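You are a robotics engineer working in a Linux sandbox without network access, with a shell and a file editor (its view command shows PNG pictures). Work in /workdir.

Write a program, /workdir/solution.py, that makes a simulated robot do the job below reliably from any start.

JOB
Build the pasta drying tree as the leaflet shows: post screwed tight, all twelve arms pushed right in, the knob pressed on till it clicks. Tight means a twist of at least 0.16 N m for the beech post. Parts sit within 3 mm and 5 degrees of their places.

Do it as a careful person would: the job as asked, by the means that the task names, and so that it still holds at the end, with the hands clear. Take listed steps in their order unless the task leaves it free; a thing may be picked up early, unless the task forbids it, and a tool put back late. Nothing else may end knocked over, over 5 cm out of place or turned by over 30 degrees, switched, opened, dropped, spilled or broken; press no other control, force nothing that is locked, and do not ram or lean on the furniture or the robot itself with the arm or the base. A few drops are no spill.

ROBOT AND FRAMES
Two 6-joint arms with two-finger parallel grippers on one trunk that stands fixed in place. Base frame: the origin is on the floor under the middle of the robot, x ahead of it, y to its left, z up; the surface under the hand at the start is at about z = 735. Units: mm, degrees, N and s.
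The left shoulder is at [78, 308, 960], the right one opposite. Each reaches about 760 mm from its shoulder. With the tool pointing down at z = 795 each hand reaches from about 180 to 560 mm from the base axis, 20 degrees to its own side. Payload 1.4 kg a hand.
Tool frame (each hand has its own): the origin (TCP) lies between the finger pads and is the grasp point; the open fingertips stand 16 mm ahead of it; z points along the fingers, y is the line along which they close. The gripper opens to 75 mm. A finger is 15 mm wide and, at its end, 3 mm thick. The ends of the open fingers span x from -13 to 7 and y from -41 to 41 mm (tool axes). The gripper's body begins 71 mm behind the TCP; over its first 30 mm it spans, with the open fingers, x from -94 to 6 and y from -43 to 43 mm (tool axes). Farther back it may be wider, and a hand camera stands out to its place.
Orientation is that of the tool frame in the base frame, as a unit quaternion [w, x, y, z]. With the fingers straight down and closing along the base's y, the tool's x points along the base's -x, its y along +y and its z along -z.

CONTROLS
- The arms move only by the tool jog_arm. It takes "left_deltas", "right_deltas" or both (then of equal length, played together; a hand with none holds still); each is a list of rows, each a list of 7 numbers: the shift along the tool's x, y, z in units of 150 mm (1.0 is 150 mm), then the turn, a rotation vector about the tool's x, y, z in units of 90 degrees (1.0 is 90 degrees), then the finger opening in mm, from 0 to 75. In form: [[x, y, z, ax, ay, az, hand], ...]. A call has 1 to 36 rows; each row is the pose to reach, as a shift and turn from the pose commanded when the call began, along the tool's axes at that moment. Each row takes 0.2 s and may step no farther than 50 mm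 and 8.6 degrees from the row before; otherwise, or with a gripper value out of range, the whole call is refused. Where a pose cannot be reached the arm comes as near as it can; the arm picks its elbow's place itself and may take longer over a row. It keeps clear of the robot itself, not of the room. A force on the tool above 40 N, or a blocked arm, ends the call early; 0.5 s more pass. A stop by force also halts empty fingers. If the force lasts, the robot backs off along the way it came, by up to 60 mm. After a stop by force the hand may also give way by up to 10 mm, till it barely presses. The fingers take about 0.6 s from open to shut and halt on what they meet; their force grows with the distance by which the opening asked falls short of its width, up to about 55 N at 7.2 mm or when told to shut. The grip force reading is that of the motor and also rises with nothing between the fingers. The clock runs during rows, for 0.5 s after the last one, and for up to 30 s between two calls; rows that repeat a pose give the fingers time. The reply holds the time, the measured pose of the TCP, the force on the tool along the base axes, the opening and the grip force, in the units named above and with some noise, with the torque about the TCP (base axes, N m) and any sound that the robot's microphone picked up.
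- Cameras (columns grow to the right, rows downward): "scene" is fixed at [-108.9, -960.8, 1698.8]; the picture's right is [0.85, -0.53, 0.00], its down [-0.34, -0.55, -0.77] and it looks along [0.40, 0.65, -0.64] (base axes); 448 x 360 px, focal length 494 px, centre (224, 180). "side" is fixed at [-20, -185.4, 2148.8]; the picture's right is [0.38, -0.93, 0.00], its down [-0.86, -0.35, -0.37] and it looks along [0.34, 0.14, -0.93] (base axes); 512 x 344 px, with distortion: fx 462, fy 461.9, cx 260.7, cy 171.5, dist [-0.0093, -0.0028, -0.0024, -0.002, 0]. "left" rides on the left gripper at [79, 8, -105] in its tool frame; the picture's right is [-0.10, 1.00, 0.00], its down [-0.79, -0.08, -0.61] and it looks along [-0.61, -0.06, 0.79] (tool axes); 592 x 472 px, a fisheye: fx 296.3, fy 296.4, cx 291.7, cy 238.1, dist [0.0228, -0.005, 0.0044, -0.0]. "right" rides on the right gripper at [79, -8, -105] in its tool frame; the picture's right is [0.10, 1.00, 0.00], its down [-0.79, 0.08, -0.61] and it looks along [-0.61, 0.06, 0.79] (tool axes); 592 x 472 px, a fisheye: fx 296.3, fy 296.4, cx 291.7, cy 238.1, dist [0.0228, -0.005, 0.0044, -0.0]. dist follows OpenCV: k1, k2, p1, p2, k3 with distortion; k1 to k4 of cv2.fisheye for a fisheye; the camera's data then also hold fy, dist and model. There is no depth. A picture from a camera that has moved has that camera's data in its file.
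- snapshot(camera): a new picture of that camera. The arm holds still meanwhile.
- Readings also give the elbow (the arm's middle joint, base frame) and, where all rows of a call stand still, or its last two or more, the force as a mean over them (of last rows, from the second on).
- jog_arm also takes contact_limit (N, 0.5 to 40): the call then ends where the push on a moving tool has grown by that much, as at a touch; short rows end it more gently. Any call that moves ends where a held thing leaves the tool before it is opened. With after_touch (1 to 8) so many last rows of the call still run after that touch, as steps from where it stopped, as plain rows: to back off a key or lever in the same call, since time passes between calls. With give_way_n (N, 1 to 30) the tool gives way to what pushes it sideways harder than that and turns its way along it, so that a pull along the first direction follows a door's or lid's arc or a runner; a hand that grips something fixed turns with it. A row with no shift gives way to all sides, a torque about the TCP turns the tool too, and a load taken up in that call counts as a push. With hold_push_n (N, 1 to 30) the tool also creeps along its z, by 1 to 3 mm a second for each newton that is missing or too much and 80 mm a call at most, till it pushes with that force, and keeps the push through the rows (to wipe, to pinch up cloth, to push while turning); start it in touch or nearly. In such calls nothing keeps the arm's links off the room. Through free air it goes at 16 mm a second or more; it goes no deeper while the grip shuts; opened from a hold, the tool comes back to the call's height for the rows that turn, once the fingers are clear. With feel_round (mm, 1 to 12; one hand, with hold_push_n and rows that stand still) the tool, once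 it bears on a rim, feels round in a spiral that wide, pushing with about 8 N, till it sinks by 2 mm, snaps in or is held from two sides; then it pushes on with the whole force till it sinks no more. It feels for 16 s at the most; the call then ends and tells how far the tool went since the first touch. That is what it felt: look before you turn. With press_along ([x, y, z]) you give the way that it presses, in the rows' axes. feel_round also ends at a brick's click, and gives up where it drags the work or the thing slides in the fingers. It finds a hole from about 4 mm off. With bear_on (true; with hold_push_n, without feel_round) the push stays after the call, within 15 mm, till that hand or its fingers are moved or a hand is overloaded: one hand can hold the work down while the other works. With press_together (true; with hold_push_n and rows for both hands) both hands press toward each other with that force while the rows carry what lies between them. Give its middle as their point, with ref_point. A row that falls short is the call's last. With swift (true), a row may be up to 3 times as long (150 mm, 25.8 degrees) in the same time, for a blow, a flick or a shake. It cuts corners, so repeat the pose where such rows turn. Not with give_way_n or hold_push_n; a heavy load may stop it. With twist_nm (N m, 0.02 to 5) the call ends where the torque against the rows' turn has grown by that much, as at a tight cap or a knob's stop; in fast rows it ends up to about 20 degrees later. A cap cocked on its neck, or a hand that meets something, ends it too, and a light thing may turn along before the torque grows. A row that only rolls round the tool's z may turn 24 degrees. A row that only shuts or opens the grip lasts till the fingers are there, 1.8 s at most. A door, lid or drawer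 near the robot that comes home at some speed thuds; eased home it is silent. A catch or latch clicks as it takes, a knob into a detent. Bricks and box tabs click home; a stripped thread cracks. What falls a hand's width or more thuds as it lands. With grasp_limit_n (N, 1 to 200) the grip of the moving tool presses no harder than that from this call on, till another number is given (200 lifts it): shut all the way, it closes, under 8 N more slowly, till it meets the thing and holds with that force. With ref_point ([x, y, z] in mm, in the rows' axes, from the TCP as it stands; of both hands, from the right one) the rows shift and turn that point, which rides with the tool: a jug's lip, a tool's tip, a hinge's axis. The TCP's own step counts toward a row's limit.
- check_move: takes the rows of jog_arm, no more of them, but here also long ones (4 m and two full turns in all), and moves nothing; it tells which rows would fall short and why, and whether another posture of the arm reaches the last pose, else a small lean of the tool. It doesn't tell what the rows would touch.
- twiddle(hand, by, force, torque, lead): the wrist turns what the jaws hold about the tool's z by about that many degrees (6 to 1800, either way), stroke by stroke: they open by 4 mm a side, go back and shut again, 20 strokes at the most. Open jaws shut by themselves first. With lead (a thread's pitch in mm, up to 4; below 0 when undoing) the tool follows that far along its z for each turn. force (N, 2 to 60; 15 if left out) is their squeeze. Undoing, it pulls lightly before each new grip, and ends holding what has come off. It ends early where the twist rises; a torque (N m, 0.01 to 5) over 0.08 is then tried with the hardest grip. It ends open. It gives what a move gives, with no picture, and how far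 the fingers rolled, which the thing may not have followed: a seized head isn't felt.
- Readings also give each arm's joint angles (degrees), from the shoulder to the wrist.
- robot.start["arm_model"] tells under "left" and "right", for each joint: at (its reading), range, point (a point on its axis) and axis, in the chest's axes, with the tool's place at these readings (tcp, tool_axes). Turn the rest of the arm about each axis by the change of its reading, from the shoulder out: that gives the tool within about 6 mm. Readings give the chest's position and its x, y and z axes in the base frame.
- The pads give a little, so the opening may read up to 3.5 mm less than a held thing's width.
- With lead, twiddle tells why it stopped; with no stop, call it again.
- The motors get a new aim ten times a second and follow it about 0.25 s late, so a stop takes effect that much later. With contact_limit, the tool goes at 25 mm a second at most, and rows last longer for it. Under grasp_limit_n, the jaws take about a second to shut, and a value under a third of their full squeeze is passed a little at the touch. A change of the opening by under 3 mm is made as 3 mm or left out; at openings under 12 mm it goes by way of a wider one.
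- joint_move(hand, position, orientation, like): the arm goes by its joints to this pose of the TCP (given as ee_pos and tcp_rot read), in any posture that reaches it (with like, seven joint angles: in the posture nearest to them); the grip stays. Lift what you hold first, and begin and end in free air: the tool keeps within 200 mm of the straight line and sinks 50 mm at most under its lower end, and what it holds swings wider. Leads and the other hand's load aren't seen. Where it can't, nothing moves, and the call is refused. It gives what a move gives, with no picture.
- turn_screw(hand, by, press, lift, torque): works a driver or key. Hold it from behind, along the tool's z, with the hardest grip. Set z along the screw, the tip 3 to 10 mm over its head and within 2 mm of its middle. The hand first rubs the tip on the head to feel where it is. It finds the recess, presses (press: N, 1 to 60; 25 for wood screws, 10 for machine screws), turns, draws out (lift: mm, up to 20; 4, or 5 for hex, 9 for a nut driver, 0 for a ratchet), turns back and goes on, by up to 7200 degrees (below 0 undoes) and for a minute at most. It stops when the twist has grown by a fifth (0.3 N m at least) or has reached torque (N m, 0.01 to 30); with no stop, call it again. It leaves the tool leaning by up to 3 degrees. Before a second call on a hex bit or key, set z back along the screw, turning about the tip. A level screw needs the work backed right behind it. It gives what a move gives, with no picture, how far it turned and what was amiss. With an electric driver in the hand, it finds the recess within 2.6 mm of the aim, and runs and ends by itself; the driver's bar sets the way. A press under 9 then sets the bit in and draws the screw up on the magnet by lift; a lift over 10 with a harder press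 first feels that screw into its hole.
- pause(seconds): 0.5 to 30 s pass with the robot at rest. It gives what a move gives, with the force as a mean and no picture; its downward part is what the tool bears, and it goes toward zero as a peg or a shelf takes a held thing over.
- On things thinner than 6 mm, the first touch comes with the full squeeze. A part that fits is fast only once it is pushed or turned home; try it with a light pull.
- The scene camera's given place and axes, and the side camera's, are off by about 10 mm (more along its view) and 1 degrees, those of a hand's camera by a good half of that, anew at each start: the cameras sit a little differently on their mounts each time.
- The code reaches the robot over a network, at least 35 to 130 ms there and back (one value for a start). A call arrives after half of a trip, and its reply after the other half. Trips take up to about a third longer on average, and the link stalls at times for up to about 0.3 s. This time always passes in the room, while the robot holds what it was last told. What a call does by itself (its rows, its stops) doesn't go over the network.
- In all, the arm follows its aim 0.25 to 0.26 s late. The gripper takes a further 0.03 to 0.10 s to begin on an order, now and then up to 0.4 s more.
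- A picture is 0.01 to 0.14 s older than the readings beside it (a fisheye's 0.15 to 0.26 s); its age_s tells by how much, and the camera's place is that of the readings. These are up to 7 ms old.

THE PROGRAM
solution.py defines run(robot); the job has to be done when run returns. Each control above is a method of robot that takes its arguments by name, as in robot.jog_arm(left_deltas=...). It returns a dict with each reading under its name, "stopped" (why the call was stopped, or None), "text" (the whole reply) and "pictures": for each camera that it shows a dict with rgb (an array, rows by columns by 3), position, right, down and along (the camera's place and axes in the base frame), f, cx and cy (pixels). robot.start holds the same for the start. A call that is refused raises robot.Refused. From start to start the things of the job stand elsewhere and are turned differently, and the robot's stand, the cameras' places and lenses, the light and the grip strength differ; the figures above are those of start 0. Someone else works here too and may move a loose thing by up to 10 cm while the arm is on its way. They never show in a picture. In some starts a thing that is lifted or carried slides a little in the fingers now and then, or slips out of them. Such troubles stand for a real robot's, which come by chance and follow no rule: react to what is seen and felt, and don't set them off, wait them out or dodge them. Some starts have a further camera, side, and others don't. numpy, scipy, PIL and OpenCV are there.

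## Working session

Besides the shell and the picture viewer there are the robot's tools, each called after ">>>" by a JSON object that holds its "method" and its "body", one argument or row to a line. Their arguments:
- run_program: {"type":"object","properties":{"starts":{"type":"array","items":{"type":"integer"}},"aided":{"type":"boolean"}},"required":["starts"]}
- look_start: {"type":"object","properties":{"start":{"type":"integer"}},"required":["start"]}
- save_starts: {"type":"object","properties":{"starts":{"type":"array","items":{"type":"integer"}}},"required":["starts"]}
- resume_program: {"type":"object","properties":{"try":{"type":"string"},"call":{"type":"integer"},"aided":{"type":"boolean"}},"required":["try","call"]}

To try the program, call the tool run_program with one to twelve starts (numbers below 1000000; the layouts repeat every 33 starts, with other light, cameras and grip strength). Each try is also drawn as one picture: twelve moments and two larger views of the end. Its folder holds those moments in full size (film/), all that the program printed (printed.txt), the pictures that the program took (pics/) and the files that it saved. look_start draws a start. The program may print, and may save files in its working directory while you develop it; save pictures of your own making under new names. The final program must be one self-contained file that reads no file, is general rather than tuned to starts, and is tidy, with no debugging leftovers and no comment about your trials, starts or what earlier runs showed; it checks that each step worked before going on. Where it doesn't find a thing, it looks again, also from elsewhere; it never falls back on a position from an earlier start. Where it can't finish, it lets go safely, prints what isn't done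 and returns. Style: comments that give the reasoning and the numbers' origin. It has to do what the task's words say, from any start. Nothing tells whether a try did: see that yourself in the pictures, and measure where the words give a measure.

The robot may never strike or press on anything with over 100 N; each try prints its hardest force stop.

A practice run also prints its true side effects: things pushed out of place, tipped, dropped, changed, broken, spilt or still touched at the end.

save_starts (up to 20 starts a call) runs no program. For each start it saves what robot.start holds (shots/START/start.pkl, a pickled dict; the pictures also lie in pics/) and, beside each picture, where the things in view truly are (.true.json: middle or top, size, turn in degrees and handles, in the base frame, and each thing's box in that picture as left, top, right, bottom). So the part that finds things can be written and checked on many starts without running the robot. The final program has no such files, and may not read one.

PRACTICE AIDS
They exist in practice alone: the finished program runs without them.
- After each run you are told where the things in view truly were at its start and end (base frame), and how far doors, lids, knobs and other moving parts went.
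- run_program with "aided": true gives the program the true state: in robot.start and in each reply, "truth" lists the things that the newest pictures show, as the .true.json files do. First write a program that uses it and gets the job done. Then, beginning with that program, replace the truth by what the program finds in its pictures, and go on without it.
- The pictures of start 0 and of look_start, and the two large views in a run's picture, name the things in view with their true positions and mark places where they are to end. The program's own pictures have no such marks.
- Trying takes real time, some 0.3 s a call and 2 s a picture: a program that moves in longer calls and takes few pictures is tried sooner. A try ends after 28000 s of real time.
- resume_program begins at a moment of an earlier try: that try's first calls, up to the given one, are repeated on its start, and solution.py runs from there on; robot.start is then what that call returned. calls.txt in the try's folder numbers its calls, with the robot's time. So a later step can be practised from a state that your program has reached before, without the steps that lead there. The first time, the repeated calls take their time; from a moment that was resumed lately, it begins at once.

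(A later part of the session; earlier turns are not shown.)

```bash
cd /workdir && cat > /tmp/ed2.py <<'E'
import sys; sys.path.insert(0,'/workdir')
from sub import sub
sub(5,"""ROLL = 7.0
""","""ROLL = 7.0                                      # for each level up, the hands roll so much forwards
""")
sub(5,"""ATTEMPTS = 14
""","""TRIES_A_STEP, MISHAPS = 6, 20                   # when to give up
""")
sub(5,'''        turns = np.arange(0, 180, 6) if self.level else [0]
        guesses = [shifted(foot, FOOT_H * Z) @ frame(spin(2, turn)) for foot in guess_foot(views) for turn in turns]
        return self.adopt(self.tree, guesses, views, flat(8, 4)) and (self.level or not self.tight or self.find_holes(views))
''','''        """The foot tells where the tree is; its arms, or else its holes, tell how it is turned."""
        tree = self.tree
        whole = Thing("tree", tree.solids + tree.frame)

        def best_turned(poses, turns):
            return max((pose @ frame(spin(2, turn)) for pose in poses for turn in turns if self.level or not turn),
                       key=lambda pose: sum(view.likeness(whole, pose) for view in views))

        last = tree.pose
        guess = best_turned([last] + [shifted(foot, FOOT_H * Z) for foot in guess_foot(views)], range(0, 180, 6))
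        if not self.adopt(tree, [guess], views, flat(8, 3)):
            self.put(tree, last, flat(8, 5))    # much of it may be hidden; the next close look will tell
        elif self.level:
            tree.pose = best_turned([tree.pose], np.arange(-6, 7, 1.5))
        elif self.tight and not self.find_holes(views):
            raise Mishap("the post's holes were not found")

    def find_dowel(self, dowel, views):
        """A lost arm lies somewhere, or sticks in one of the holes in hand."""
        guesses = guess_dowel(views, self.solids(frames=True))
        if self.tight and self.level < len(HOLE_Z):
            guesses += [self.tree.pose @ in_hole(self.level, half, depth) for half in (0, 1) for depth in (10, HOLE_DEPTH)
                        if not any(d.pose is not None and d.fast and norm(place(
                            inv(self.tree.pose @ in_hole(self.level, half, depth)) @ d.world())) < 20 for d in self.dowels)]
        found = self.adopt(dowel, guesses, views, [4, 4, 4, 3, 3, 3])
        dowel.fast = found and place(dowel.pose)[2] > TABLE + HOLE_Z[0]
        return found
''')
sub(2,'''FOOT = [upright("marble"''','''def in_hole(level, half, depth=HOLE_DEPTH):
    """In the post's frame: an arm so deep in its hole, where it droops by its play."""
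    return hole_frame(level, half) @ frame(spin(1, 2), (POST_R - depth) * Z)


FOOT = [upright("marble"''')
sub(5,'''        for q in SURVEY:
            self.travel({arm: q + self.variety * self.random.uniform(-1, 1, 6) * [1, 0.5, 0.5, 0, 1, 3]
                         for arm in self.arms}, 75)
''','''        for q in SURVEY:
            goals = {}
            for arm in self.arms:               # each as low as the tree and what the hand holds allow
                poses = (q + self.variety * self.random.uniform(-1, 1, 6) * [1, 0.5, 0.5, 0, 1, 3]
                         + np.outer(np.arange(6), [-4, -3, -7, 6, 0, 0]))
                goals[arm] = poses[np.minimum(self.clearance(arm, poses, width=75, partner=()), 30).argmax()]
            self.travel(goals, 75)
''')
sub(5,'''        known = self.scene()
        for thing in known:
''','''        if self.tree:
            self.find_tree(views)
        known = [thing for thing in self.scene() if thing is not self.tree]
        for thing in known:
''')
sub(5,'''        finders = [(self.tree, self.find_tree), (self.foot, self.find_foot), (self.post, self.find_post),
                   (self.knob, self.find_knob)]
        for thing, find in finders:
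''','''        for thing, find in ((self.foot, self.find_foot), (self.post, self.find_post), (self.knob, self.find_knob)):
''')
sub(5,'''            if dowel.pose is None:
                dowel.fast = False
                if not self.adopt(dowel, guess_dowel(views, self.solids()), views, [4, 4, 4, 3, 3, 3]):
                    break
''','''            if dowel.pose is None and not self.find_dowel(dowel, views):
                break
''')
sub(5,'''        """The best grasp of the stud by the fingertips for dragging the foot to a place, and its ease."""
''','''        """The best grasp of the stud by the fingertips for dragging the foot to a place, and its ease.

        The stud slides along the pads, so they had better close along the way.
        """
''')
sub(5,'''0) - pitch / 8 - abs(roll) / 20
''','''0) - pitch / 8 - abs(roll) / 20
        score += 10 * abs(grasps[:, :3, 1] @ unit(to - place(self.foot.pose)))
''')
sub(5,'''        foot = self.foot
        if norm(to - place(foot.pose)) < 20:
            return
        grasp, score = self.stud_grasp(arm, to)
        if score == -np.inf:
            raise Mishap("the foot is out of reach")
        self.take({arm: (foot, grasp)})
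        path = self.line(arm, shifted(arm.tool(), (to - place(foot.world())) * [1, 1, 0]))
        drag = FOOT_DRAG * unit((to - place(foot.world())) * [1, 1, 0])
        rows = self.rows(arm, np.vstack([path[0], pushing(arm, path, drag), path[-1]]), 15)
        self.play({arm: rows + rows[-1:]})
        self.let_go(arm, flat(6, 0.1), frame(p=np.r_[place(arm.tool() @ inv(grasp))[:2], TABLE]))
        self.withdraw(arm)
        self.check(arm, foot, "got away")
        if norm(to - place(foot.pose)) > 30:
            raise Mishap("the foot did not slide to its place")
''','''        """Drags the foot by its stud, taking a third of its weight off the table."""
        foot = self.foot
        for near_enough in (20, 20, 30):
            if norm(to - place(foot.pose)) < near_enough:
                return
            grasp, score = self.stud_grasp(arm, to)
            if score == -np.inf:
                raise Mishap("the foot is out of reach")
            self.take({arm: (foot, grasp)})
            way = (to - place(foot.world())) * [1, 1, 0]
            goal = shifted(arm.tool(), way)
            path = self.line(arm, goal)
            rows = self.rows(arm, np.vstack([path[0], pushing(arm, path, FOOT_DRAG * unit(way) + 3 * Z)]), 15)
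            if self.play({arm: rows + rows[-1:]}) and norm(place(goal - arm.tool())) > 6:
                self.glide({arm: shifted(arm.tool(), place(goal - arm.tool()) * [1, 1, 0])}, 10, relative=True)
            self.let_go(arm, flat(8, 0.1), frame(p=np.r_[place(arm.tool() @ inv(grasp))[:2], TABLE]))
            self.withdraw(arm)
            self.check(arm, foot, "got away")
        if norm(to - place(foot.pose)) > 30:
            raise Mishap("the foot did not slide to its place")
''')
sub(5,"FOOT_DRAG = 8.0 ","FOOT_DRAG = 7.0 ")
sub(5,'''    # ---- the post
''','''    def holds(self, arm):
        """Tries what was just set on with a light pull; if it has taken, the foot's 9 N keep it down."""
        low = arm.tool()
        self.play({arm: [(pushing(arm, arm.q, pull * Z), 0) for pull in (0, 4, 8, 8, 8)]})
        dbg("rise", (arm.tool() - low)[2, 3])  #D
        if (arm.tool() - low)[2, 3] < 7:
            self.play({arm: [(arm.reading_for(low), 0)] * 2})
            return True
        self.glide({arm: shifted(low, 25 * Z)})
        return False

    # ---- the post
''')
sub(5,'''            # A light pull: on its thread the post stays down, for the foot weighs 9 N.
            low = arm.tool()
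            self.play({arm: [(pushing(arm, arm.q, pull * Z), 0) for pull in (0, 4, 8, 8, 8)]})
            dbg("rise", (arm.tool() - low)[2, 3])  #D
            if (arm.tool() - low)[2, 3] < 7:
                self.play({arm: [(arm.reading_for(low), 0)] * 2})
''','''            if self.holds(arm):
''')
sub(5,'''                return
            self.glide({arm: shifted(arm.tool(), 15 * Z)}, relative=True)
''','''                return
''')
sub(5,'''        before = None
        for _ in range(24):
''','''        before, angle, turned_along, share = None, span, 0, 0.7
        for _ in range(28):
''')
sub(5,'''            if before is not None and turn_between(before, pattern) < -20 and self.screwed > THREAD_TURN - 150:
                self.tight = True
            before, angle, shift = pattern, span, -THREAD_PITCH * span / 360 * Z
            if self.tight:
                if not self.find_holes([view]):
                    raise Mishap("the post's holes were not found")
                angle = min(span, (self.facing() - FACING + 12) % 180 - 12)
                dbg("facing", wrap(self.facing(), 180), angle)  #D
                if angle < 10:
                    self.withdraw(arm)
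                    self.rest(*self.arms)
                    return
                shift = self.homeward(angle / 3)
            self.stroke(arm, start, angle, shift)
''','''            turned = 0 if before is None else -turn_between(before, pattern)
            if turned_along:                    # the pads creep, so the tree makes only a share of a stroke
                share = np.clip(turned / angle, 0.35, 1)
            if turned > 12 and self.screwed > THREAD_TURN - 150:
                turned_along += 1
            self.tight |= turned_along > 1
            before, angle = pattern, span
            if self.tight:
                if not self.find_holes([view]):
                    raise Mishap("the post's holes were not found")
                left = (self.facing() - FACING + 15) % 180 - 15
                dbg("facing", wrap(self.facing(), 180), left, share)  #D
                if left < 10:
                    self.withdraw(arm)
                    self.rest(*self.arms)
                    return
                angle = min(span, (left - 3) / share)
            self.stroke(arm, start, angle, self.homeward(angle / 10) - (not turned_along) * THREAD_PITCH * angle / 360 * Z)
''')
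sub(5,'''        """Turns the post till the foot turns along, and on till the lowest holes face the hands.
''','''        """Turns the post till the foot has twice turned along, and on till the lowest holes face the hands.
''')
sub(5,"return unit(way) * min(norm(way), most)","return unit(way) * np.clip(norm(way) - 8, 0, most)")

f='/workdir/src/p6_arms.py'; s=open(f).read()
sub(6,'''            for pose in [dowel.pose] if started else [dowel.pose, dowel.pose @ END_FOR_END]:
                pose = along(pose[:3, 2], place(pose), -Z)
''','''            for pose in [dowel.pose] if started else [dowel.pose, dowel.pose @ END_FOR_END]:
                pose = along(pose[:3, 2], place(pose), self.mouth(arm)[:3, 0] if started else -Z)
''')
sub(6,'''                    best = score.max(), (dowel, pose, DOWEL_GRASPS[score.argmax()])
        return best[1]
''','''                    best = score.max(), (dowel, pose, DOWEL_GRASPS[score.argmax()])
        if started and not best[1]:
            raise Mishap("an arm in its hole is out of reach")
        return best[1]
''')
sub(6,"if not pick or arm.side * carry(pick[1], DOWEL_L / 2 * Z)[1] < -60:","if not pick or not pick[0].fast and arm.side * carry(pick[1], DOWEL_L / 2 * Z)[1] < -60:")
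s=open(f).read()
s=s[:s.index('    def seats(self, depth):')]+'''    def seats(self, arms, depth):
        return {arm: (self.aim(arm, depth), -self.mouth(arm)[:3, 2]) for arm in arms}

    def depths(self):
        depths = np.array([-self.tip(arm, self.held(arm)[0])[2] for arm in self.arms])
        dbg("depths", depths)  #D
        return depths

    def enter(self, arms):
        """Feels the dowels into their holes; one that meets the post instead is drawn back.

        Told to its full depth, a blocked one reads up to 7 mm deep by what yields, a free one over 13.
        """
        self.bear(self.seats([arm for arm in self.arms if arm not in arms], HOLE_DEPTH), [0, 3])
        self.bear(self.seats(arms, 1), [0, 0, 2, 3, 3])
        self.play(self.feel(self.seats(arms, 2), 4, 4))
        self.bear(self.seats(self.arms, HOLE_DEPTH), [0, 0, 0])
        for arm, depth in zip(self.arms, self.depths()):
            self.held(arm)[0].fast = depth > 10
        self.glide({arm: self.aim(arm, -15) for arm in self.arms if not self.held(arm)[0].fast})

    def press_home(self):
        """Pushes both arms against the ends of their holes. If the tree gives way, the sum still holds."""
        for _ in range(3):
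            seats = self.seats(self.arms, HOLE_DEPTH)
            self.bear(seats, [4, 9, 14, 14, 14])
            depths = self.depths()
            self.bear(seats, [8, 3, 3])
            if depths.sum() > 2 * HOLE_DEPTH + 0.5 and depths.min() > 12:
                return
            self.play(self.feel(seats, 6, 3))
        raise Mishap("an arm does not go right in")

    def turn_tree(self):
        """Holding it by two arms, turns the tree on, so that the next holes face the hands.

        It turns clockwise, which can only tighten the post.
        """
        tree, centre = self.tree, place(self.tree.pose)
        angle = np.clip(wrap(self.facing(), 180) + HOLE_TURN - FACING, 0, 45)
        shift, moves = self.homeward(angle / 3), {}
        for arm in self.arms:
            path = paced(self.arc(arm, arm.tool(), centre, -angle, shift), STEADY)
            inward = unit((centre - place(chain(arm.side, path)[0])) * [1, 1, 0])
            moves[arm] = [(q, 0) for q in pushing(arm, path, 5 * inward + 2.5 * np.cross(Z, inward))]
            moves[arm] += [(pushing(arm, path[-1], 5 * inward[-1]), 0)]
        self.play(moves)
        ends = [carry(self.held(arm)[0].world(), DOWEL_L * Z) for arm in self.arms]
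        turn = azimuth(ends[0] - ends[1]) - azimuth(self.mouth(self.arms[0])[:3, 2])
        self.put(tree, frame(spin(2, turn) @ tree.pose[:3, :3], np.r_[np.mean(ends, 0)[:2], centre[2]]), flat(4, 3))

    def fit_level(self):
        """Both hands push an arm in from opposite sides, so that each backs the post for the other."""
        tree = self.tree
        self.fetch_dowels()
        dowels = {arm: self.held(arm)[0] for arm in self.arms}
        for tried in range(5):
            outside = [arm for arm in self.arms if not dowels[arm].fast]
            if not outside:
                break
            if tried == 4:
                raise Mishap("an arm does not find its hole")
            self.loosen(tree, flat(2, 1.5) * bool(tried))
            self.line_up(outside)
            checkpoint(self, f"lined{self.level}")  #D
            self.enter(outside)
        self.press_home()
        if self.level + 1 < len(HOLE_Z):
            self.turn_tree()
            self.press_home()
        for arm in self.arms:
            self.let_go(arm, [2, 2, 3, 2, 2, 1.5])
        self.loosen(tree, flat(2, 1.5))
        self.withdraw(*self.arms)
        for arm, dowel in dowels.items():
            fits = self.look(arm, tree, dowel)[1]
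            dbg("left in", fits, self.tip(arm, dowel))  #D
            if min(fit or 0 for fit in fits) < 0.45 or self.tip(arm, dowel)[2] > 6 - HOLE_DEPTH:
                raise Mishap("an arm did not stay in its hole")
        for half, dowel in enumerate(dowels.values()):
            tree.frame += dowel.solids_at(in_hole(self.level, half))
            tree.holes.remove((self.level, half))
            self.dowels.remove(dowel)
            self.retire(dowel)
        self.level += 1
        dbg("level done", place(tree.pose), wrap(self.facing(), 180))  #D

    # ---- the knob

    def fetch_knob(self, targets):
        """The more upright the hand, the less its wrist gives under the push."""
        if self.knob.pose[2, 2] < 0.9:
            self.park_knob()
        for pitches in ((18, 24), (32, 39, 46)):
            plan = self.plan(self.knob, knob_grasps(AROUND, pitches), targets, np.zeros(len(targets)))
            if plan:
                self.take({plan[0]: (self.knob, plan[1])})
                return self.lift([plan[0]])
        raise Mishap("the knob is out of reach")

    def click_on(self, arm, seat):
        """Feels the knob onto the spigot and presses ever harder till it clicks; False if it does not."""
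        home, self.heard = {arm: (shifted(seat, -SPIGOT_H * Z), -Z)}, ""
        self.play(self.feel({arm: (shifted(seat, -2 * Z), -Z)}, 4, 3.5))
        dbg("felt", place(inv(self.tree.pose) @ self.knob.world()))  #D
        if place(inv(self.tree.pose) @ self.knob.world())[2] > POST_H + SPIGOT_H - 3:
            self.glide({arm: shifted(seat, 15 * Z)})
            return False
        for force in (12, 19, 26, 32, 38, 44):  # beyond that the wrist is wound up as far as it goes
            self.bear(home, [force - 4, force, force, force])
            dbg("force", force, place(inv(self.tree.pose) @ self.knob.world()))  #D
            if self.heard or self.stopped:
                break
        self.bear(home, [] if self.stopped else np.linspace(force, 2, 5)[1:])
        return "snap" in self.heard or "click" in self.heard or self.holds(arm)

    def press_knob(self):
        knob, tree = self.knob, self.tree
        targets = frame(spin(2, AROUND), carry(tree.pose, (POST_H + SPIGOT_H + 20) * Z))
        if not knob.holder:
            self.fetch_knob(targets)
        arm, helper = knob.holder, self.other(knob.holder)
        self.rest(helper)
        tools = targets @ inv(knob.pose)
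        score = self.ease(arm, tools, [], knob.width + SPARE, (0, HOVER)) + leeway(arm.rough_reading_for(tools))
        self.travel({arm: arm.reading_for(tools[score.argmax()])})
        if not any(self.click_on(arm, self.centre_over(arm, tree, POST_H + SPIGOT_H)) for _ in range(3)):
            raise Mishap("the knob does not click on")
        self.let_go(arm, [1, 1, 2, 1, 1, 1], tree.pose @ frame(p=POST_H * Z))
        self.withdraw(arm)
        self.loosen(tree, flat(1, 1))
        self.look(helper, tree)
        self.check(helper, knob, "did not stay on")
        dbg("knob on", place(inv(tree.pose) @ knob.world()))  #D
        tree.frame += knob.solids_at(frame(p=POST_H * Z))
        self.retire(knob)
        self.capped = True

    # ---- the whole

    def erect_post(self):
        if not self.post.holder:
            self.park_knob()
            self.fetch_post()
        self.mount_post()

    def steps_left(self):
        """The leaflet's order: the post, the arms from the lowest level up, the knob."""
        askew = self.tight and self.level == 0 and abs(wrap(self.facing() - FACING, 180)) > 35
        steps = [(self.tree is None, self.erect_post, "the post is not on the foot"),
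                 (not self.tight or askew, self.screw_post, "the post is not tight and turned to the hands"),
                 (self.level < len(HOLE_Z), self.fit_level, f"{2 * (len(HOLE_Z) - self.level)} arms are not in"),
                 (not self.capped, self.press_knob, "the knob is not on")]
        return [(step, lack) for due, step, lack in steps if due]

    def recover(self, giving_up=False):
        """Frees the hands from whatever is fast or lost; what they still carry they keep, if it is needed."""
        for arm in self.arms:
            for thing in self.held(arm):
                now = thing.world()
                if arm.width < 0.6 * thing.width:
                    thing.pose = thing.holder = None
                    arm.load = 0.0
                elif thing.fast:
                    self.let_go(arm, [3, 3, 2, 1, 1, 2])
                elif self.clearance(arm, arm.read[None])[0] < 12:   # out of its hole, or else up
                    at_post = self.tree and norm(place(now - self.tree.pose)[:2]) < POST_R + 20
                    self.glide({arm: shifted(arm.tool(), 30 * (now[:3, 2] if at_post else Z))})
        self.withdraw(*(arm for arm in self.arms if not self.held(arm) and self.clearance(arm, arm.read[None])[0] < 30))
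        for arm in self.arms:
            if self.held(arm) and (giving_up or self.held(arm)[0] is self.passing):
                self.put_away(arm)
            self.rest(arm)
        self.passing = None

    def attempt(self, *actions):
        """Does one thing after the other; False, and a word on why, where one of them fails."""
        try:
            for action in actions:
                action()
            return True
        except Exception as trouble:            # a refused call or a failed fit is a mishap like any other
            print(f"Trouble: {trouble}.")
            dbg("MISHAP", _tb.format_exc()[-520:])  #D
            return False

    def next_step(self):
        checkpoint(self, f"{self.steps_left()[0][0].__name__}{self.level}")  #D
        self.steps_left()[0][0]()

    def finish(self):
        """Works through the steps. After a mishap the hands are freed and everything is looked for anew."""
        before, failures, mishaps = [self.survey], 0, 0
        while self.steps_left() and failures < TRIES_A_STEP and mishaps < MISHAPS:
            if self.attempt(*before, self.next_step):
                before, failures = [], 0
            else:
                before, failures, mishaps = [self.recover, self.survey], failures + 1, mishaps + 1
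                if mishaps > 4: return  #D
            self.variety = 0.8 * max(0, failures - 1)
        any(self.attempt(lambda: self.recover(giving_up=True)) for _ in range(3))
        lacks = [lack for _, lack in self.steps_left()]
        print("Not done: " + "; ".join(lacks) + "." if lacks else "The tree is built.")


def run(robot):
    Job(robot).finish()
'''
open(f,'w').write(s)
sub('/workdir/harness.py',"self.sounds=['click']; return True","self.heard+='snap'; self.stopped=None; return True")
sub('/workdir/harness.py',"if where()[-1]=='mount_post' and len(rows)==5","if where()[-1]=='holds' and len(rows)==5")
sub('/workdir/harness.py',"def find_holes(self,v)","""def depths(self): return np.array([19,19])
    def find_holes(self,v)""")
sub('/workdir/harness.py',"find_holes=find_holes))","find_holes=find_holes,depths=depths,tip=lambda s,a,d:np.array([0,0,-18]) if where()[-1]=='fit_level' else J.tip(s,a,d)))")
open('/workdir/h1.py','w').write('''def dry(job):
    while job.steps_left(): job.next_step()
    job.recover(True)
''')
E
python3 /tmp/ed2.py && python3 build.py && rm -f /tmp/rp/state*.bin && time ./hs.sh 0 1 3 14 2>&1 | head -30
```

```text
0 FAIL ('the post does not get tight') ['next_step', 'screw_post'] 0 312 pics 39 cpu 1.5
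1 FAIL ('the post does not get tight') ['next_step', 'screw_post'] 0 314 pics 39 cpu 1.4
3 FAIL ('the post does not get tight') ['next_step', 'screw_post'] 0 323 pics 42 cpu 2.0
14 FAIL ('the post does not get tight') ['next_step', 'screw_post'] 0 332 pics 42 cpu 2.0
times [312, 314, 323, 332]
real	0m15.242s
user	0m28.851s
sys	0m0.879s
```

```bash
cd /workdir && python3 - <<'E'
from sub import sub
sub('/workdir/harness.py',"g['turn_between']=lambda *a:-50","""g['turn_between']=lambda *a:-job.last
    def stroke(self,arm,start,angle,shift): job.last=angle; J.stroke(self,arm,start,angle,shift)""")
sub('/workdir/harness.py',"find_holes=find_holes,","find_holes=find_holes,stroke=stroke,")
E
time ./hs.sh 2>&1 | head -40
```

```text
3 route(-2, '') 548 pics 113 cpu 5.5
4 route(-4, '') 442 pics 95 cpu 4.0
5 route(-1, '') 454 pics 98 cpu 5.3
6 route(-4, '') 431 pics 93 cpu 4.9
7 route(-2, '') 521 pics 107 cpu 5.0
8 route(-8, '') 478 pics 98 cpu 4.3
9 route(-2, '') 433 pics 92 cpu 4.4
12 route(-8, '') 438 pics 92 cpu 4.4
18 route(-2, '') 417 pics 89 cpu 4.7
20 route(-2, '') 422 pics 92 cpu 4.2
21 route(-4, '') 459 pics 95 cpu 5.4
25 route(-5, '') 438 pics 95 cpu 4.0
26 route(-1, '') 556 pics 113 cpu 5.8
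30 route(-3, '') 465 pics 98 cpu 5.0
31 route(-1, '') 428 pics 92 cpu 4.0
times [423, 423, 444, 548, 442, 454, 431, 521, 478, 433, 453, 502, 438, 421, 561, 416, 416, 429, 417, 457, 422, 459, 434, 412, 433, 438, 556, 428, 486, 470, 465, 428, 446]
real	1m36.306s
user	3m1.823s
sys	0m2.321s
```

```bash
cd /workdir && for r in 013_start0 013_start11; do python3 t_sv.py $r 2>&1 | grep -E "see . rack|cpu|^(foot|post|knob)|Error|Mishap" | awk '/see/{printf "%s ", $6; next} {print}' | cut -c1-400 | head -8; done; python3 build.py; rm -rf src_v4; cp -r src src_v4
```

```text
share=0.97 share=0.96 share=0.99 share=1.00 share=0.99 share=0.99 share=0.97 share=1.00 share=0.96 share=0.99 share=1.00 share=0.97 share=0.99 share=0.99 share=0.97 share=1.00 cpu 9.667309284210205
foot [317.2 -63.8 734.8] [-0.  0.  1.]
post [221.6  91.4 773.4] [ 1.    0.05 -0.08]
knob [ 328.2 -220.   749.7] [0.35 0.94 0.04]
share=1.00 share=0.99 share=0.99 share=1.00 share=1.00 share=1.00 share=1.00 share=1.00 share=1.00 share=0.99 share=1.00 share=1.00 share=0.99 share=1.00 cpu 10.160654783248901
foot [486.6  90.3 735.2] [0. 0. 1.]
post [322.1  -7.1 754.9] [-0.58  0.81  0.08]
knob [ 256.4 -117.7  749.7] [0.73 0.68 0.04]
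```

>>> {"method": "run_program", "body": {
  "starts": [0,6,9,3,14,11],
  "aided": true
}}

```text
start 0: the program ran to its end; ended at 677 s after 403 calls; force stops 0; side effects: none; picture: runs/015_start0/film.png
truly, at the start (base frame, mm): marble foot middle [317.0, -64.0, 752.0], turned 160.0 degrees; dowel arm middle [607.0, 360.0, 757.0], turned -27.0 degrees; dowel arm middle [590.0, 326.0, 757.0], turned -27.0 degrees; dowel arm middle [573.0, 292.0, 757.0], turned -27.0 degrees; dowel arm middle [556.0, 258.0, 757.0], turned -27.0 degrees; dowel arm middle [539.0, 224.0, 757.0], turned -27.0 degrees; dowel arm middle [522.0, 190.0, 757.0], turned -27.0 degrees; dowel arm middle [458.0, -308.0, 757.0], turned -3.0 degrees; dowel arm middle [456.0, -346.0, 757.0], turned -3.0 degrees; dowel arm middle [455.0, -384.0, 757.0], turned -3.0 degrees; dowel arm middle [453.0, -422.0, 757.0], turned -3.0 degrees; dowel arm middle [451.0, -460.0, 757.0], turned -3.0 degrees; dowel arm middle [449.0, -498.0, 757.0], turned -3.0 degrees; beech post middle [346.0, 97.0, 766.0], turned -48.0 degrees; red top knob middle [336.0, -198.0, 751.0], turned -110.0 degrees; arm holder middle [454.0, -403.0, 746.0], turned -93.0 degrees
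truly, at the end (base frame, mm): marble foot middle [392.0, 9.0, 752.0], turned 104.0 degrees; dowel arm middle [368.0, 85.0, 977.0], turned -73.0 degrees; dowel arm middle [412.0, 86.0, 952.0], turned -105.0 degrees; dowel arm middle [447.0, 67.0, 928.0], turned -134.0 degrees; dowel arm middle [467.0, 36.0, 904.0], turned -160.0 degrees; dowel arm middle [469.0, -10.0, 880.0], turned 165.0 degrees; dowel arm middle [449.0, -46.0, 856.0], turned 136.0 degrees; dowel arm middle [333.0, 63.0, 856.0], turned -43.0 degrees; dowel arm middle [314.0, 24.0, 880.0], turned -10.0 degrees; dowel arm middle [315.0, -13.0, 904.0], turned 16.0 degrees; dowel arm middle [337.0, -48.0, 928.0], turned 46.0 degrees; dowel arm middle [374.0, -68.0, 952.0], turned 77.0 degrees; dowel arm middle [414.0, -67.0, 977.0], turned 106.0 degrees; beech post middle [392.0, 9.0, 884.0], turned 137.0 degrees; red top knob middle [392.0, 9.0, 1022.0], turned 105.0 degrees; arm holder middle [453.0, -404.0, 746.0], turned -92.0 degrees
Trouble: the post could not be centred.
Trouble: an arm did not stay in its hole.
Trouble: an arm did not stay in its hole.
Trouble: an arm did not stay in its hole.
The tree is built.

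start 6: the program ran to its end; ended at 444 s after 262 calls; force stops 0; side effects: none; picture: runs/015_start6/film.png
truly, at the start (base frame, mm): marble foot middle [386.0, 37.0, 752.0], turned 96.0 degrees; dowel arm middle [533.0, 473.0, 757.0], turned -16.0 degrees; dowel arm middle [522.0, 437.0, 757.0], turned -16.0 degrees; dowel arm middle [511.0, 400.0, 757.0], turned -16.0 degrees; dowel arm middle [501.0, 364.0, 757.0], turned -16.0 degrees; dowel arm middle [490.0, 327.0, 757.0], turned -16.0 degrees; dowel arm middle [479.0, 291.0, 757.0], turned -16.0 degrees; dowel arm middle [483.0, -222.0, 757.0], turned -34.0 degrees; dowel arm middle [461.0, -253.0, 757.0], turned -34.0 degrees; dowel arm middle [440.0, -284.0, 757.0], turned -34.0 degrees; dowel arm middle [418.0, -316.0, 757.0], turned -34.0 degrees; dowel arm middle [397.0, -347.0, 757.0], turned -34.0 degrees; dowel arm middle [375.0, -378.0, 757.0], turned -34.0 degrees; beech post middle [319.0, 168.0, 766.0], turned 18.0 degrees; red top knob middle [320.0, -104.0, 751.0], turned -24.0 degrees; arm holder middle [429.0, -300.0, 746.0], turned -124.0 degrees
truly, at the end (base frame, mm): marble foot middle [379.0, 47.0, 752.0], turned -107.0 degrees; dowel arm middle [533.0, 474.0, 757.0], turned -17.0 degrees; dowel arm middle [523.0, 437.0, 757.0], turned -17.0 degrees; dowel arm middle [512.0, 401.0, 757.0], turned -17.0 degrees; dowel arm middle [501.0, 365.0, 757.0], turned -17.0 degrees; dowel arm middle [398.0, 124.0, 881.0], turned -104.0 degrees; dowel arm middle [435.0, 104.0, 856.0], turned -135.0 degrees; dowel arm middle [324.0, -10.0, 856.0], turned 45.0 degrees; dowel arm middle [360.0, -30.0, 880.0], turned 75.0 degrees; dowel arm middle [440.0,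 -284.0, 757.0], turned -34.0 degrees; dowel arm middle [418.0, -316.0, 757.0], turned -34.0 degrees; dowel arm middle [397.0, -347.0, 757.0], turned -34.0 degrees; dowel arm middle [375.0, -378.0, 757.0], turned -34.0 degrees; beech post middle [379.0, 47.0, 884.0], turned 47.0 degrees; red top knob middle [337.0, 358.0, 757.0], turned 128.0 degrees; post holder middle [262.0, 203.0, 746.0], turned -97.0 degrees
Trouble: an arm did not stay in its hole.
Trouble: an arm did not stay in its hole.
Trouble: an arm did not stay in its hole.
Trouble: an arm did not stay in its hole.
Trouble: an arm did not stay in its hole.

start 9: the program ran to its end; ended at 552 s after 326 calls; force stops 0; side effects: pt arm2 is still touched; picture: runs/015_start9/film.png
truly, at the start (base frame, mm): marble foot middle [627.0, 13.0, 752.0], turned -5.0 degrees; dowel arm middle [502.0, 352.0, 757.0], turned 7.0 degrees; dowel arm middle [507.0, 314.0, 757.0], turned 7.0 degrees; dowel arm middle [512.0, 276.0, 757.0], turned 7.0 degrees; dowel arm middle [517.0, 239.0, 757.0], turned 7.0 degrees; dowel arm middle [522.0, 201.0, 757.0], turned 7.0 degrees; dowel arm middle [529.0, 164.0, 757.0], turned 7.0 degrees; dowel arm middle [485.0, -284.0, 757.0], turned -11.0 degrees; dowel arm middle [478.0, -321.0, 757.0], turned -11.0 degrees; dowel arm middle [471.0, -358.0, 757.0], turned -11.0 degrees; dowel arm middle [463.0, -395.0, 757.0], turned -11.0 degrees; dowel arm middle [456.0, -433.0, 757.0], turned -11.0 degrees; dowel arm middle [448.0, -470.0, 757.0], turned -11.0 degrees; beech post middle [461.0, 110.0, 757.0], turned 46.0 degrees; red top knob middle [397.0, -198.0, 751.0], turned 49.0 degrees; arm holder middle [467.0, -377.0, 746.0], turned -101.0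 degrees
truly, at the end (base frame, mm): marble foot middle [407.0, -52.0, 752.0], turned 34.0 degrees; dowel arm middle [502.0, 351.0, 757.0], turned 7.0 degrees; dowel arm middle [420.0, 332.0, 1023.0], turned -72.0 degrees; dowel arm middle [425.0, 26.0, 928.0], turned -103.0 degrees; dowel arm middle [459.0, 8.0, 904.0], turned -131.0 degrees; dowel arm middle [483.0, -30.0, 880.0], turned -164.0 degrees; dowel arm middle [485.0, -69.0, 856.0], turned 167.0 degrees; dowel arm middle [329.0, -36.0, 856.0], turned -11.0 degrees; dowel arm middle [332.0, -79.0, 880.0], turned 21.0 degrees; dowel arm middle [352.0, -109.0, 904.0], turned 46.0 degrees; dowel arm middle [388.0, -129.0, 928.0], turned 76.0 degrees; dowel arm middle [500.0, -445.0, 757.0], turned -4.0 degrees; dowel arm middle [501.0, -465.0, 757.0], turned -4.0 degrees; beech post middle [407.0, -52.0, 884.0], turned 168.0 degrees; red top knob middle [298.0, -301.0, 757.0], turned -90.0 degrees; arm holder middle [502.0, -387.0, 746.0], turned -94.0 degrees
Trouble: the foot slipped out of the right hand.
Trouble: the foot slipped out of the right hand.
Trouble: an arm did not stay in its hole.
Trouble: the right hand missed the dowel.
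Trouble: the right hand missed the dowel.

start 3: the program ran to its end; ended at 422 s after 198 calls; force stops 0; side effects: none; picture: runs/015_start3/film.png
truly, at the start (base frame, mm): marble foot middle [465.0, -9.0, 752.0], turned -140.0 degrees; dowel arm middle [556.0, 458.0, 757.0], turned -24.0 degrees; dowel arm middle [541.0, 423.0, 757.0], turned -24.0 degrees; dowel arm middle [525.0, 388.0, 757.0], turned -24.0 degrees; dowel arm middle [510.0, 354.0, 757.0], turned -24.0 degrees; dowel arm middle [494.0, 319.0, 757.0], turned -24.0 degrees; dowel arm middle [479.0, 284.0, 757.0], turned -24.0 degrees; dowel arm middle [346.0, -201.0, 757.0], turned -10.0 degrees; dowel arm middle [339.0, -239.0, 757.0], turned -10.0 degrees; dowel arm middle [333.0, -276.0, 757.0], turned -10.0 degrees; dowel arm middle [326.0, -313.0, 757.0], turned -10.0 degrees; dowel arm middle [320.0, -351.0, 757.0], turned -10.0 degrees; dowel arm middle [313.0, -388.0, 757.0], turned -10.0 degrees; beech post middle [336.0, 72.0, 757.0], turned 96.0 degrees; red top knob middle [259.0, -54.0, 751.0], turned -123.0 degrees; post holder middle [222.0, 207.0, 746.0], turned -98.0 degrees
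truly, at the end (base frame, mm): marble foot middle [414.0, 33.0, 752.0], turned -178.0 degrees; dowel arm middle [556.0, 458.0, 757.0], turned -24.0 degrees; dowel arm middle [541.0, 423.0, 757.0], turned -24.0 degrees; dowel arm middle [525.0, 388.0, 757.0], turned -24.0 degrees; dowel arm middle [510.0, 354.0, 757.0], turned -24.0 degrees; dowel arm middle [494.0, 319.0, 757.0], turned -24.0 degrees; dowel arm middle [479.0, 284.0, 757.0], turned -24.0 degrees; dowel arm middle [346.0, -201.0, 757.0], turned -10.0 degrees; dowel arm middle [339.0, -239.0, 757.0], turned -10.0 degrees; dowel arm middle [333.0, -276.0, 757.0], turned -10.0 degrees; dowel arm middle [326.0, -313.0, 757.0], turned -10.0 degrees; dowel arm middle [320.0, -351.0, 757.0], turned -10.0 degrees; dowel arm middle [313.0, -388.0, 757.0], turned -10.0 degrees; beech post middle [414.0, 33.0, 884.0], turned -21.0 degrees; red top knob middle [576.0, -186.0, 757.0], turned 131.0 degrees; arm holder middle [329.0, -295.0, 746.0], turned -100.0 degrees
Trouble: the post's holes were not found.
Trouble: the post's holes were not found.
Trouble: the post's holes were not found.
Trouble: the post's holes were not found.
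Trouble: the post's holes were not found.

start 14: the program ran to its end; ended at 713 s after 408 calls; force stops 0; side effects: none; picture: runs/015_start14/film.png
truly, at the start (base frame, mm): marble foot middle [498.0, 97.0, 752.0], turned -5.0 degrees; dowel arm middle [404.0, 411.0, 757.0], turned -2.0 degrees; dowel arm middle [403.0, 373.0, 757.0], turned -2.0 degrees; dowel arm middle [401.0, 335.0, 757.0], turned -2.0 degrees; dowel arm middle [399.0, 297.0, 757.0], turned -2.0 degrees; dowel arm middle [398.0, 259.0, 757.0], turned -2.0 degrees; dowel arm middle [396.0, 221.0, 757.0], turned -2.0 degrees; dowel arm middle [307.0, -146.0, 757.0], turned -16.0 degrees; dowel arm middle [297.0, -182.0, 757.0], turned -16.0 degrees; dowel arm middle [286.0, -219.0, 757.0], turned -16.0 degrees; dowel arm middle [275.0, -255.0, 757.0], turned -16.0 degrees; dowel arm middle [265.0, -292.0, 757.0], turned -16.0 degrees; dowel arm middle [254.0, -328.0, 757.0], turned -16.0 degrees; beech post middle [297.0, 180.0, 757.0], turned -165.0 degrees; red top knob middle [211.0, -65.0, 751.0], turned -44.0 degrees; post holder middle [234.0, 168.0, 746.0], turned -92.0 degrees
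truly, at the end (base frame, mm): marble foot middle [397.0, 37.0, 752.0], turned -95.0 degrees; dowel arm middle [271.0, 300.0, 741.0], turned -91.0 degrees; dowel arm middle [403.0, 373.0, 757.0], turned -2.0 degrees; dowel arm middle [415.0, 114.0, 952.0], turned -103.0 degrees; dowel arm middle [451.0, 95.0, 928.0], turned -133.0 degrees; dowel arm middle [472.0, 63.0, 904.0], turned -160.0 degrees; dowel arm middle [474.0, 18.0, 880.0], turned 166.0 degrees; dowel arm middle [455.0, -18.0, 856.0], turned 136.0 degrees; dowel arm middle [335.0, 88.0, 856.0], turned 140.0 degrees; dowel arm middle [318.0, 50.0, 880.0], turned 171.0 degrees; dowel arm middle [321.0, 13.0, 904.0], turned -163.0 degrees; dowel arm middle [343.0, -22.0, 928.0], turned -133.0 degrees; dowel arm middle [379.0, -41.0, 952.0], turned -103.0 degrees; beech post middle [397.0, 37.0, 884.0], turned 138.0 degrees; red top knob middle [478.0, -218.0, 757.0], turned 148.0 degrees; arm holder middle [400.0, 316.0, 746.0], turned -92.0 degrees
Trouble: the post slipped out of the left hand.
Trouble: no way to move the dowel.
Trouble: no way to move the dowel.
Trouble: no way to move the dowel.
Trouble: no way to move the dowel.

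start 11: the program ran to its end; ended at 539 s after 296 calls; force stops 0; side effects: none; picture: runs/015_start11/film.png
truly, at the start (base frame, mm): marble foot middle [486.0, 90.0, 752.0], turned -95.0 degrees; dowel arm middle [286.0, 463.0, 757.0], turned -6.0 degrees; dowel arm middle [282.0, 426.0, 757.0], turned -6.0 degrees; dowel arm middle [278.0, 388.0, 757.0], turned -6.0 degrees; dowel arm middle [274.0, 350.0, 757.0], turned -6.0 degrees; dowel arm middle [270.0, 312.0, 757.0], turned -6.0 degrees; dowel arm middle [266.0, 274.0, 757.0], turned -6.0 degrees; dowel arm middle [415.0, -204.0, 757.0], turned -15.0 degrees; dowel arm middle [405.0, -240.0, 757.0], turned -15.0 degrees; dowel arm middle [395.0, -277.0, 757.0], turned -15.0 degrees; dowel arm middle [386.0, -314.0, 757.0], turned -15.0 degrees; dowel arm middle [376.0, -350.0, 757.0], turned -15.0 degrees; dowel arm middle [366.0, -387.0, 757.0], turned -15.0 degrees; beech post middle [249.0, 94.0, 766.0], turned -54.0 degrees; red top knob middle [273.0, -101.0, 751.0], turned -137.0 degrees; post holder middle [237.0, 162.0, 746.0], turned -100.0 degrees
truly, at the end (base frame, mm): marble foot middle [388.0, 54.0, 752.0], turned -7.0 degrees; dowel arm middle [464.0, 80.0, 856.0], turned -161.0 degrees; dowel arm middle [282.0, 426.0, 757.0], turned -6.0 degrees; dowel arm middle [278.0, 388.0, 757.0], turned -6.0 degrees; dowel arm middle [421.0, 447.0, 741.0], turned -90.0 degrees; dowel arm middle [369.0, 87.0, 765.0], turned 64.0 degrees; dowel arm middle [442.0, 112.0, 880.0], turned 47.0 degrees; dowel arm middle [312.0, 30.0, 856.0], turned 17.0 degrees; dowel arm middle [421.0, -226.0, 757.0], turned -16.0 degrees; dowel arm middle [425.0, -210.0, 760.0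], turned -12.0 degrees; dowel arm middle [370.0, -24.0, 905.0], turned -103.0 degrees; dowel arm middle [336.0, -6.0, 880.0], turned 49.0 degrees; dowel arm middle [514.0, -125.0, 741.0], turned 106.0 degrees; beech post middle [388.0, 54.0, 884.0], turned 18.0 degrees; red top knob middle [438.0, 301.0, 757.0], turned -90.0 degrees; arm holder middle [393.0, -296.0, 746.0], turned -107.0 degrees
Trouble: the dowel is not where it was.
Trouble: no way to move the dowel.
Trouble: no way to move the dowel.
Trouble: no way to move the dowel.
Trouble: no way to move the dowel.
```

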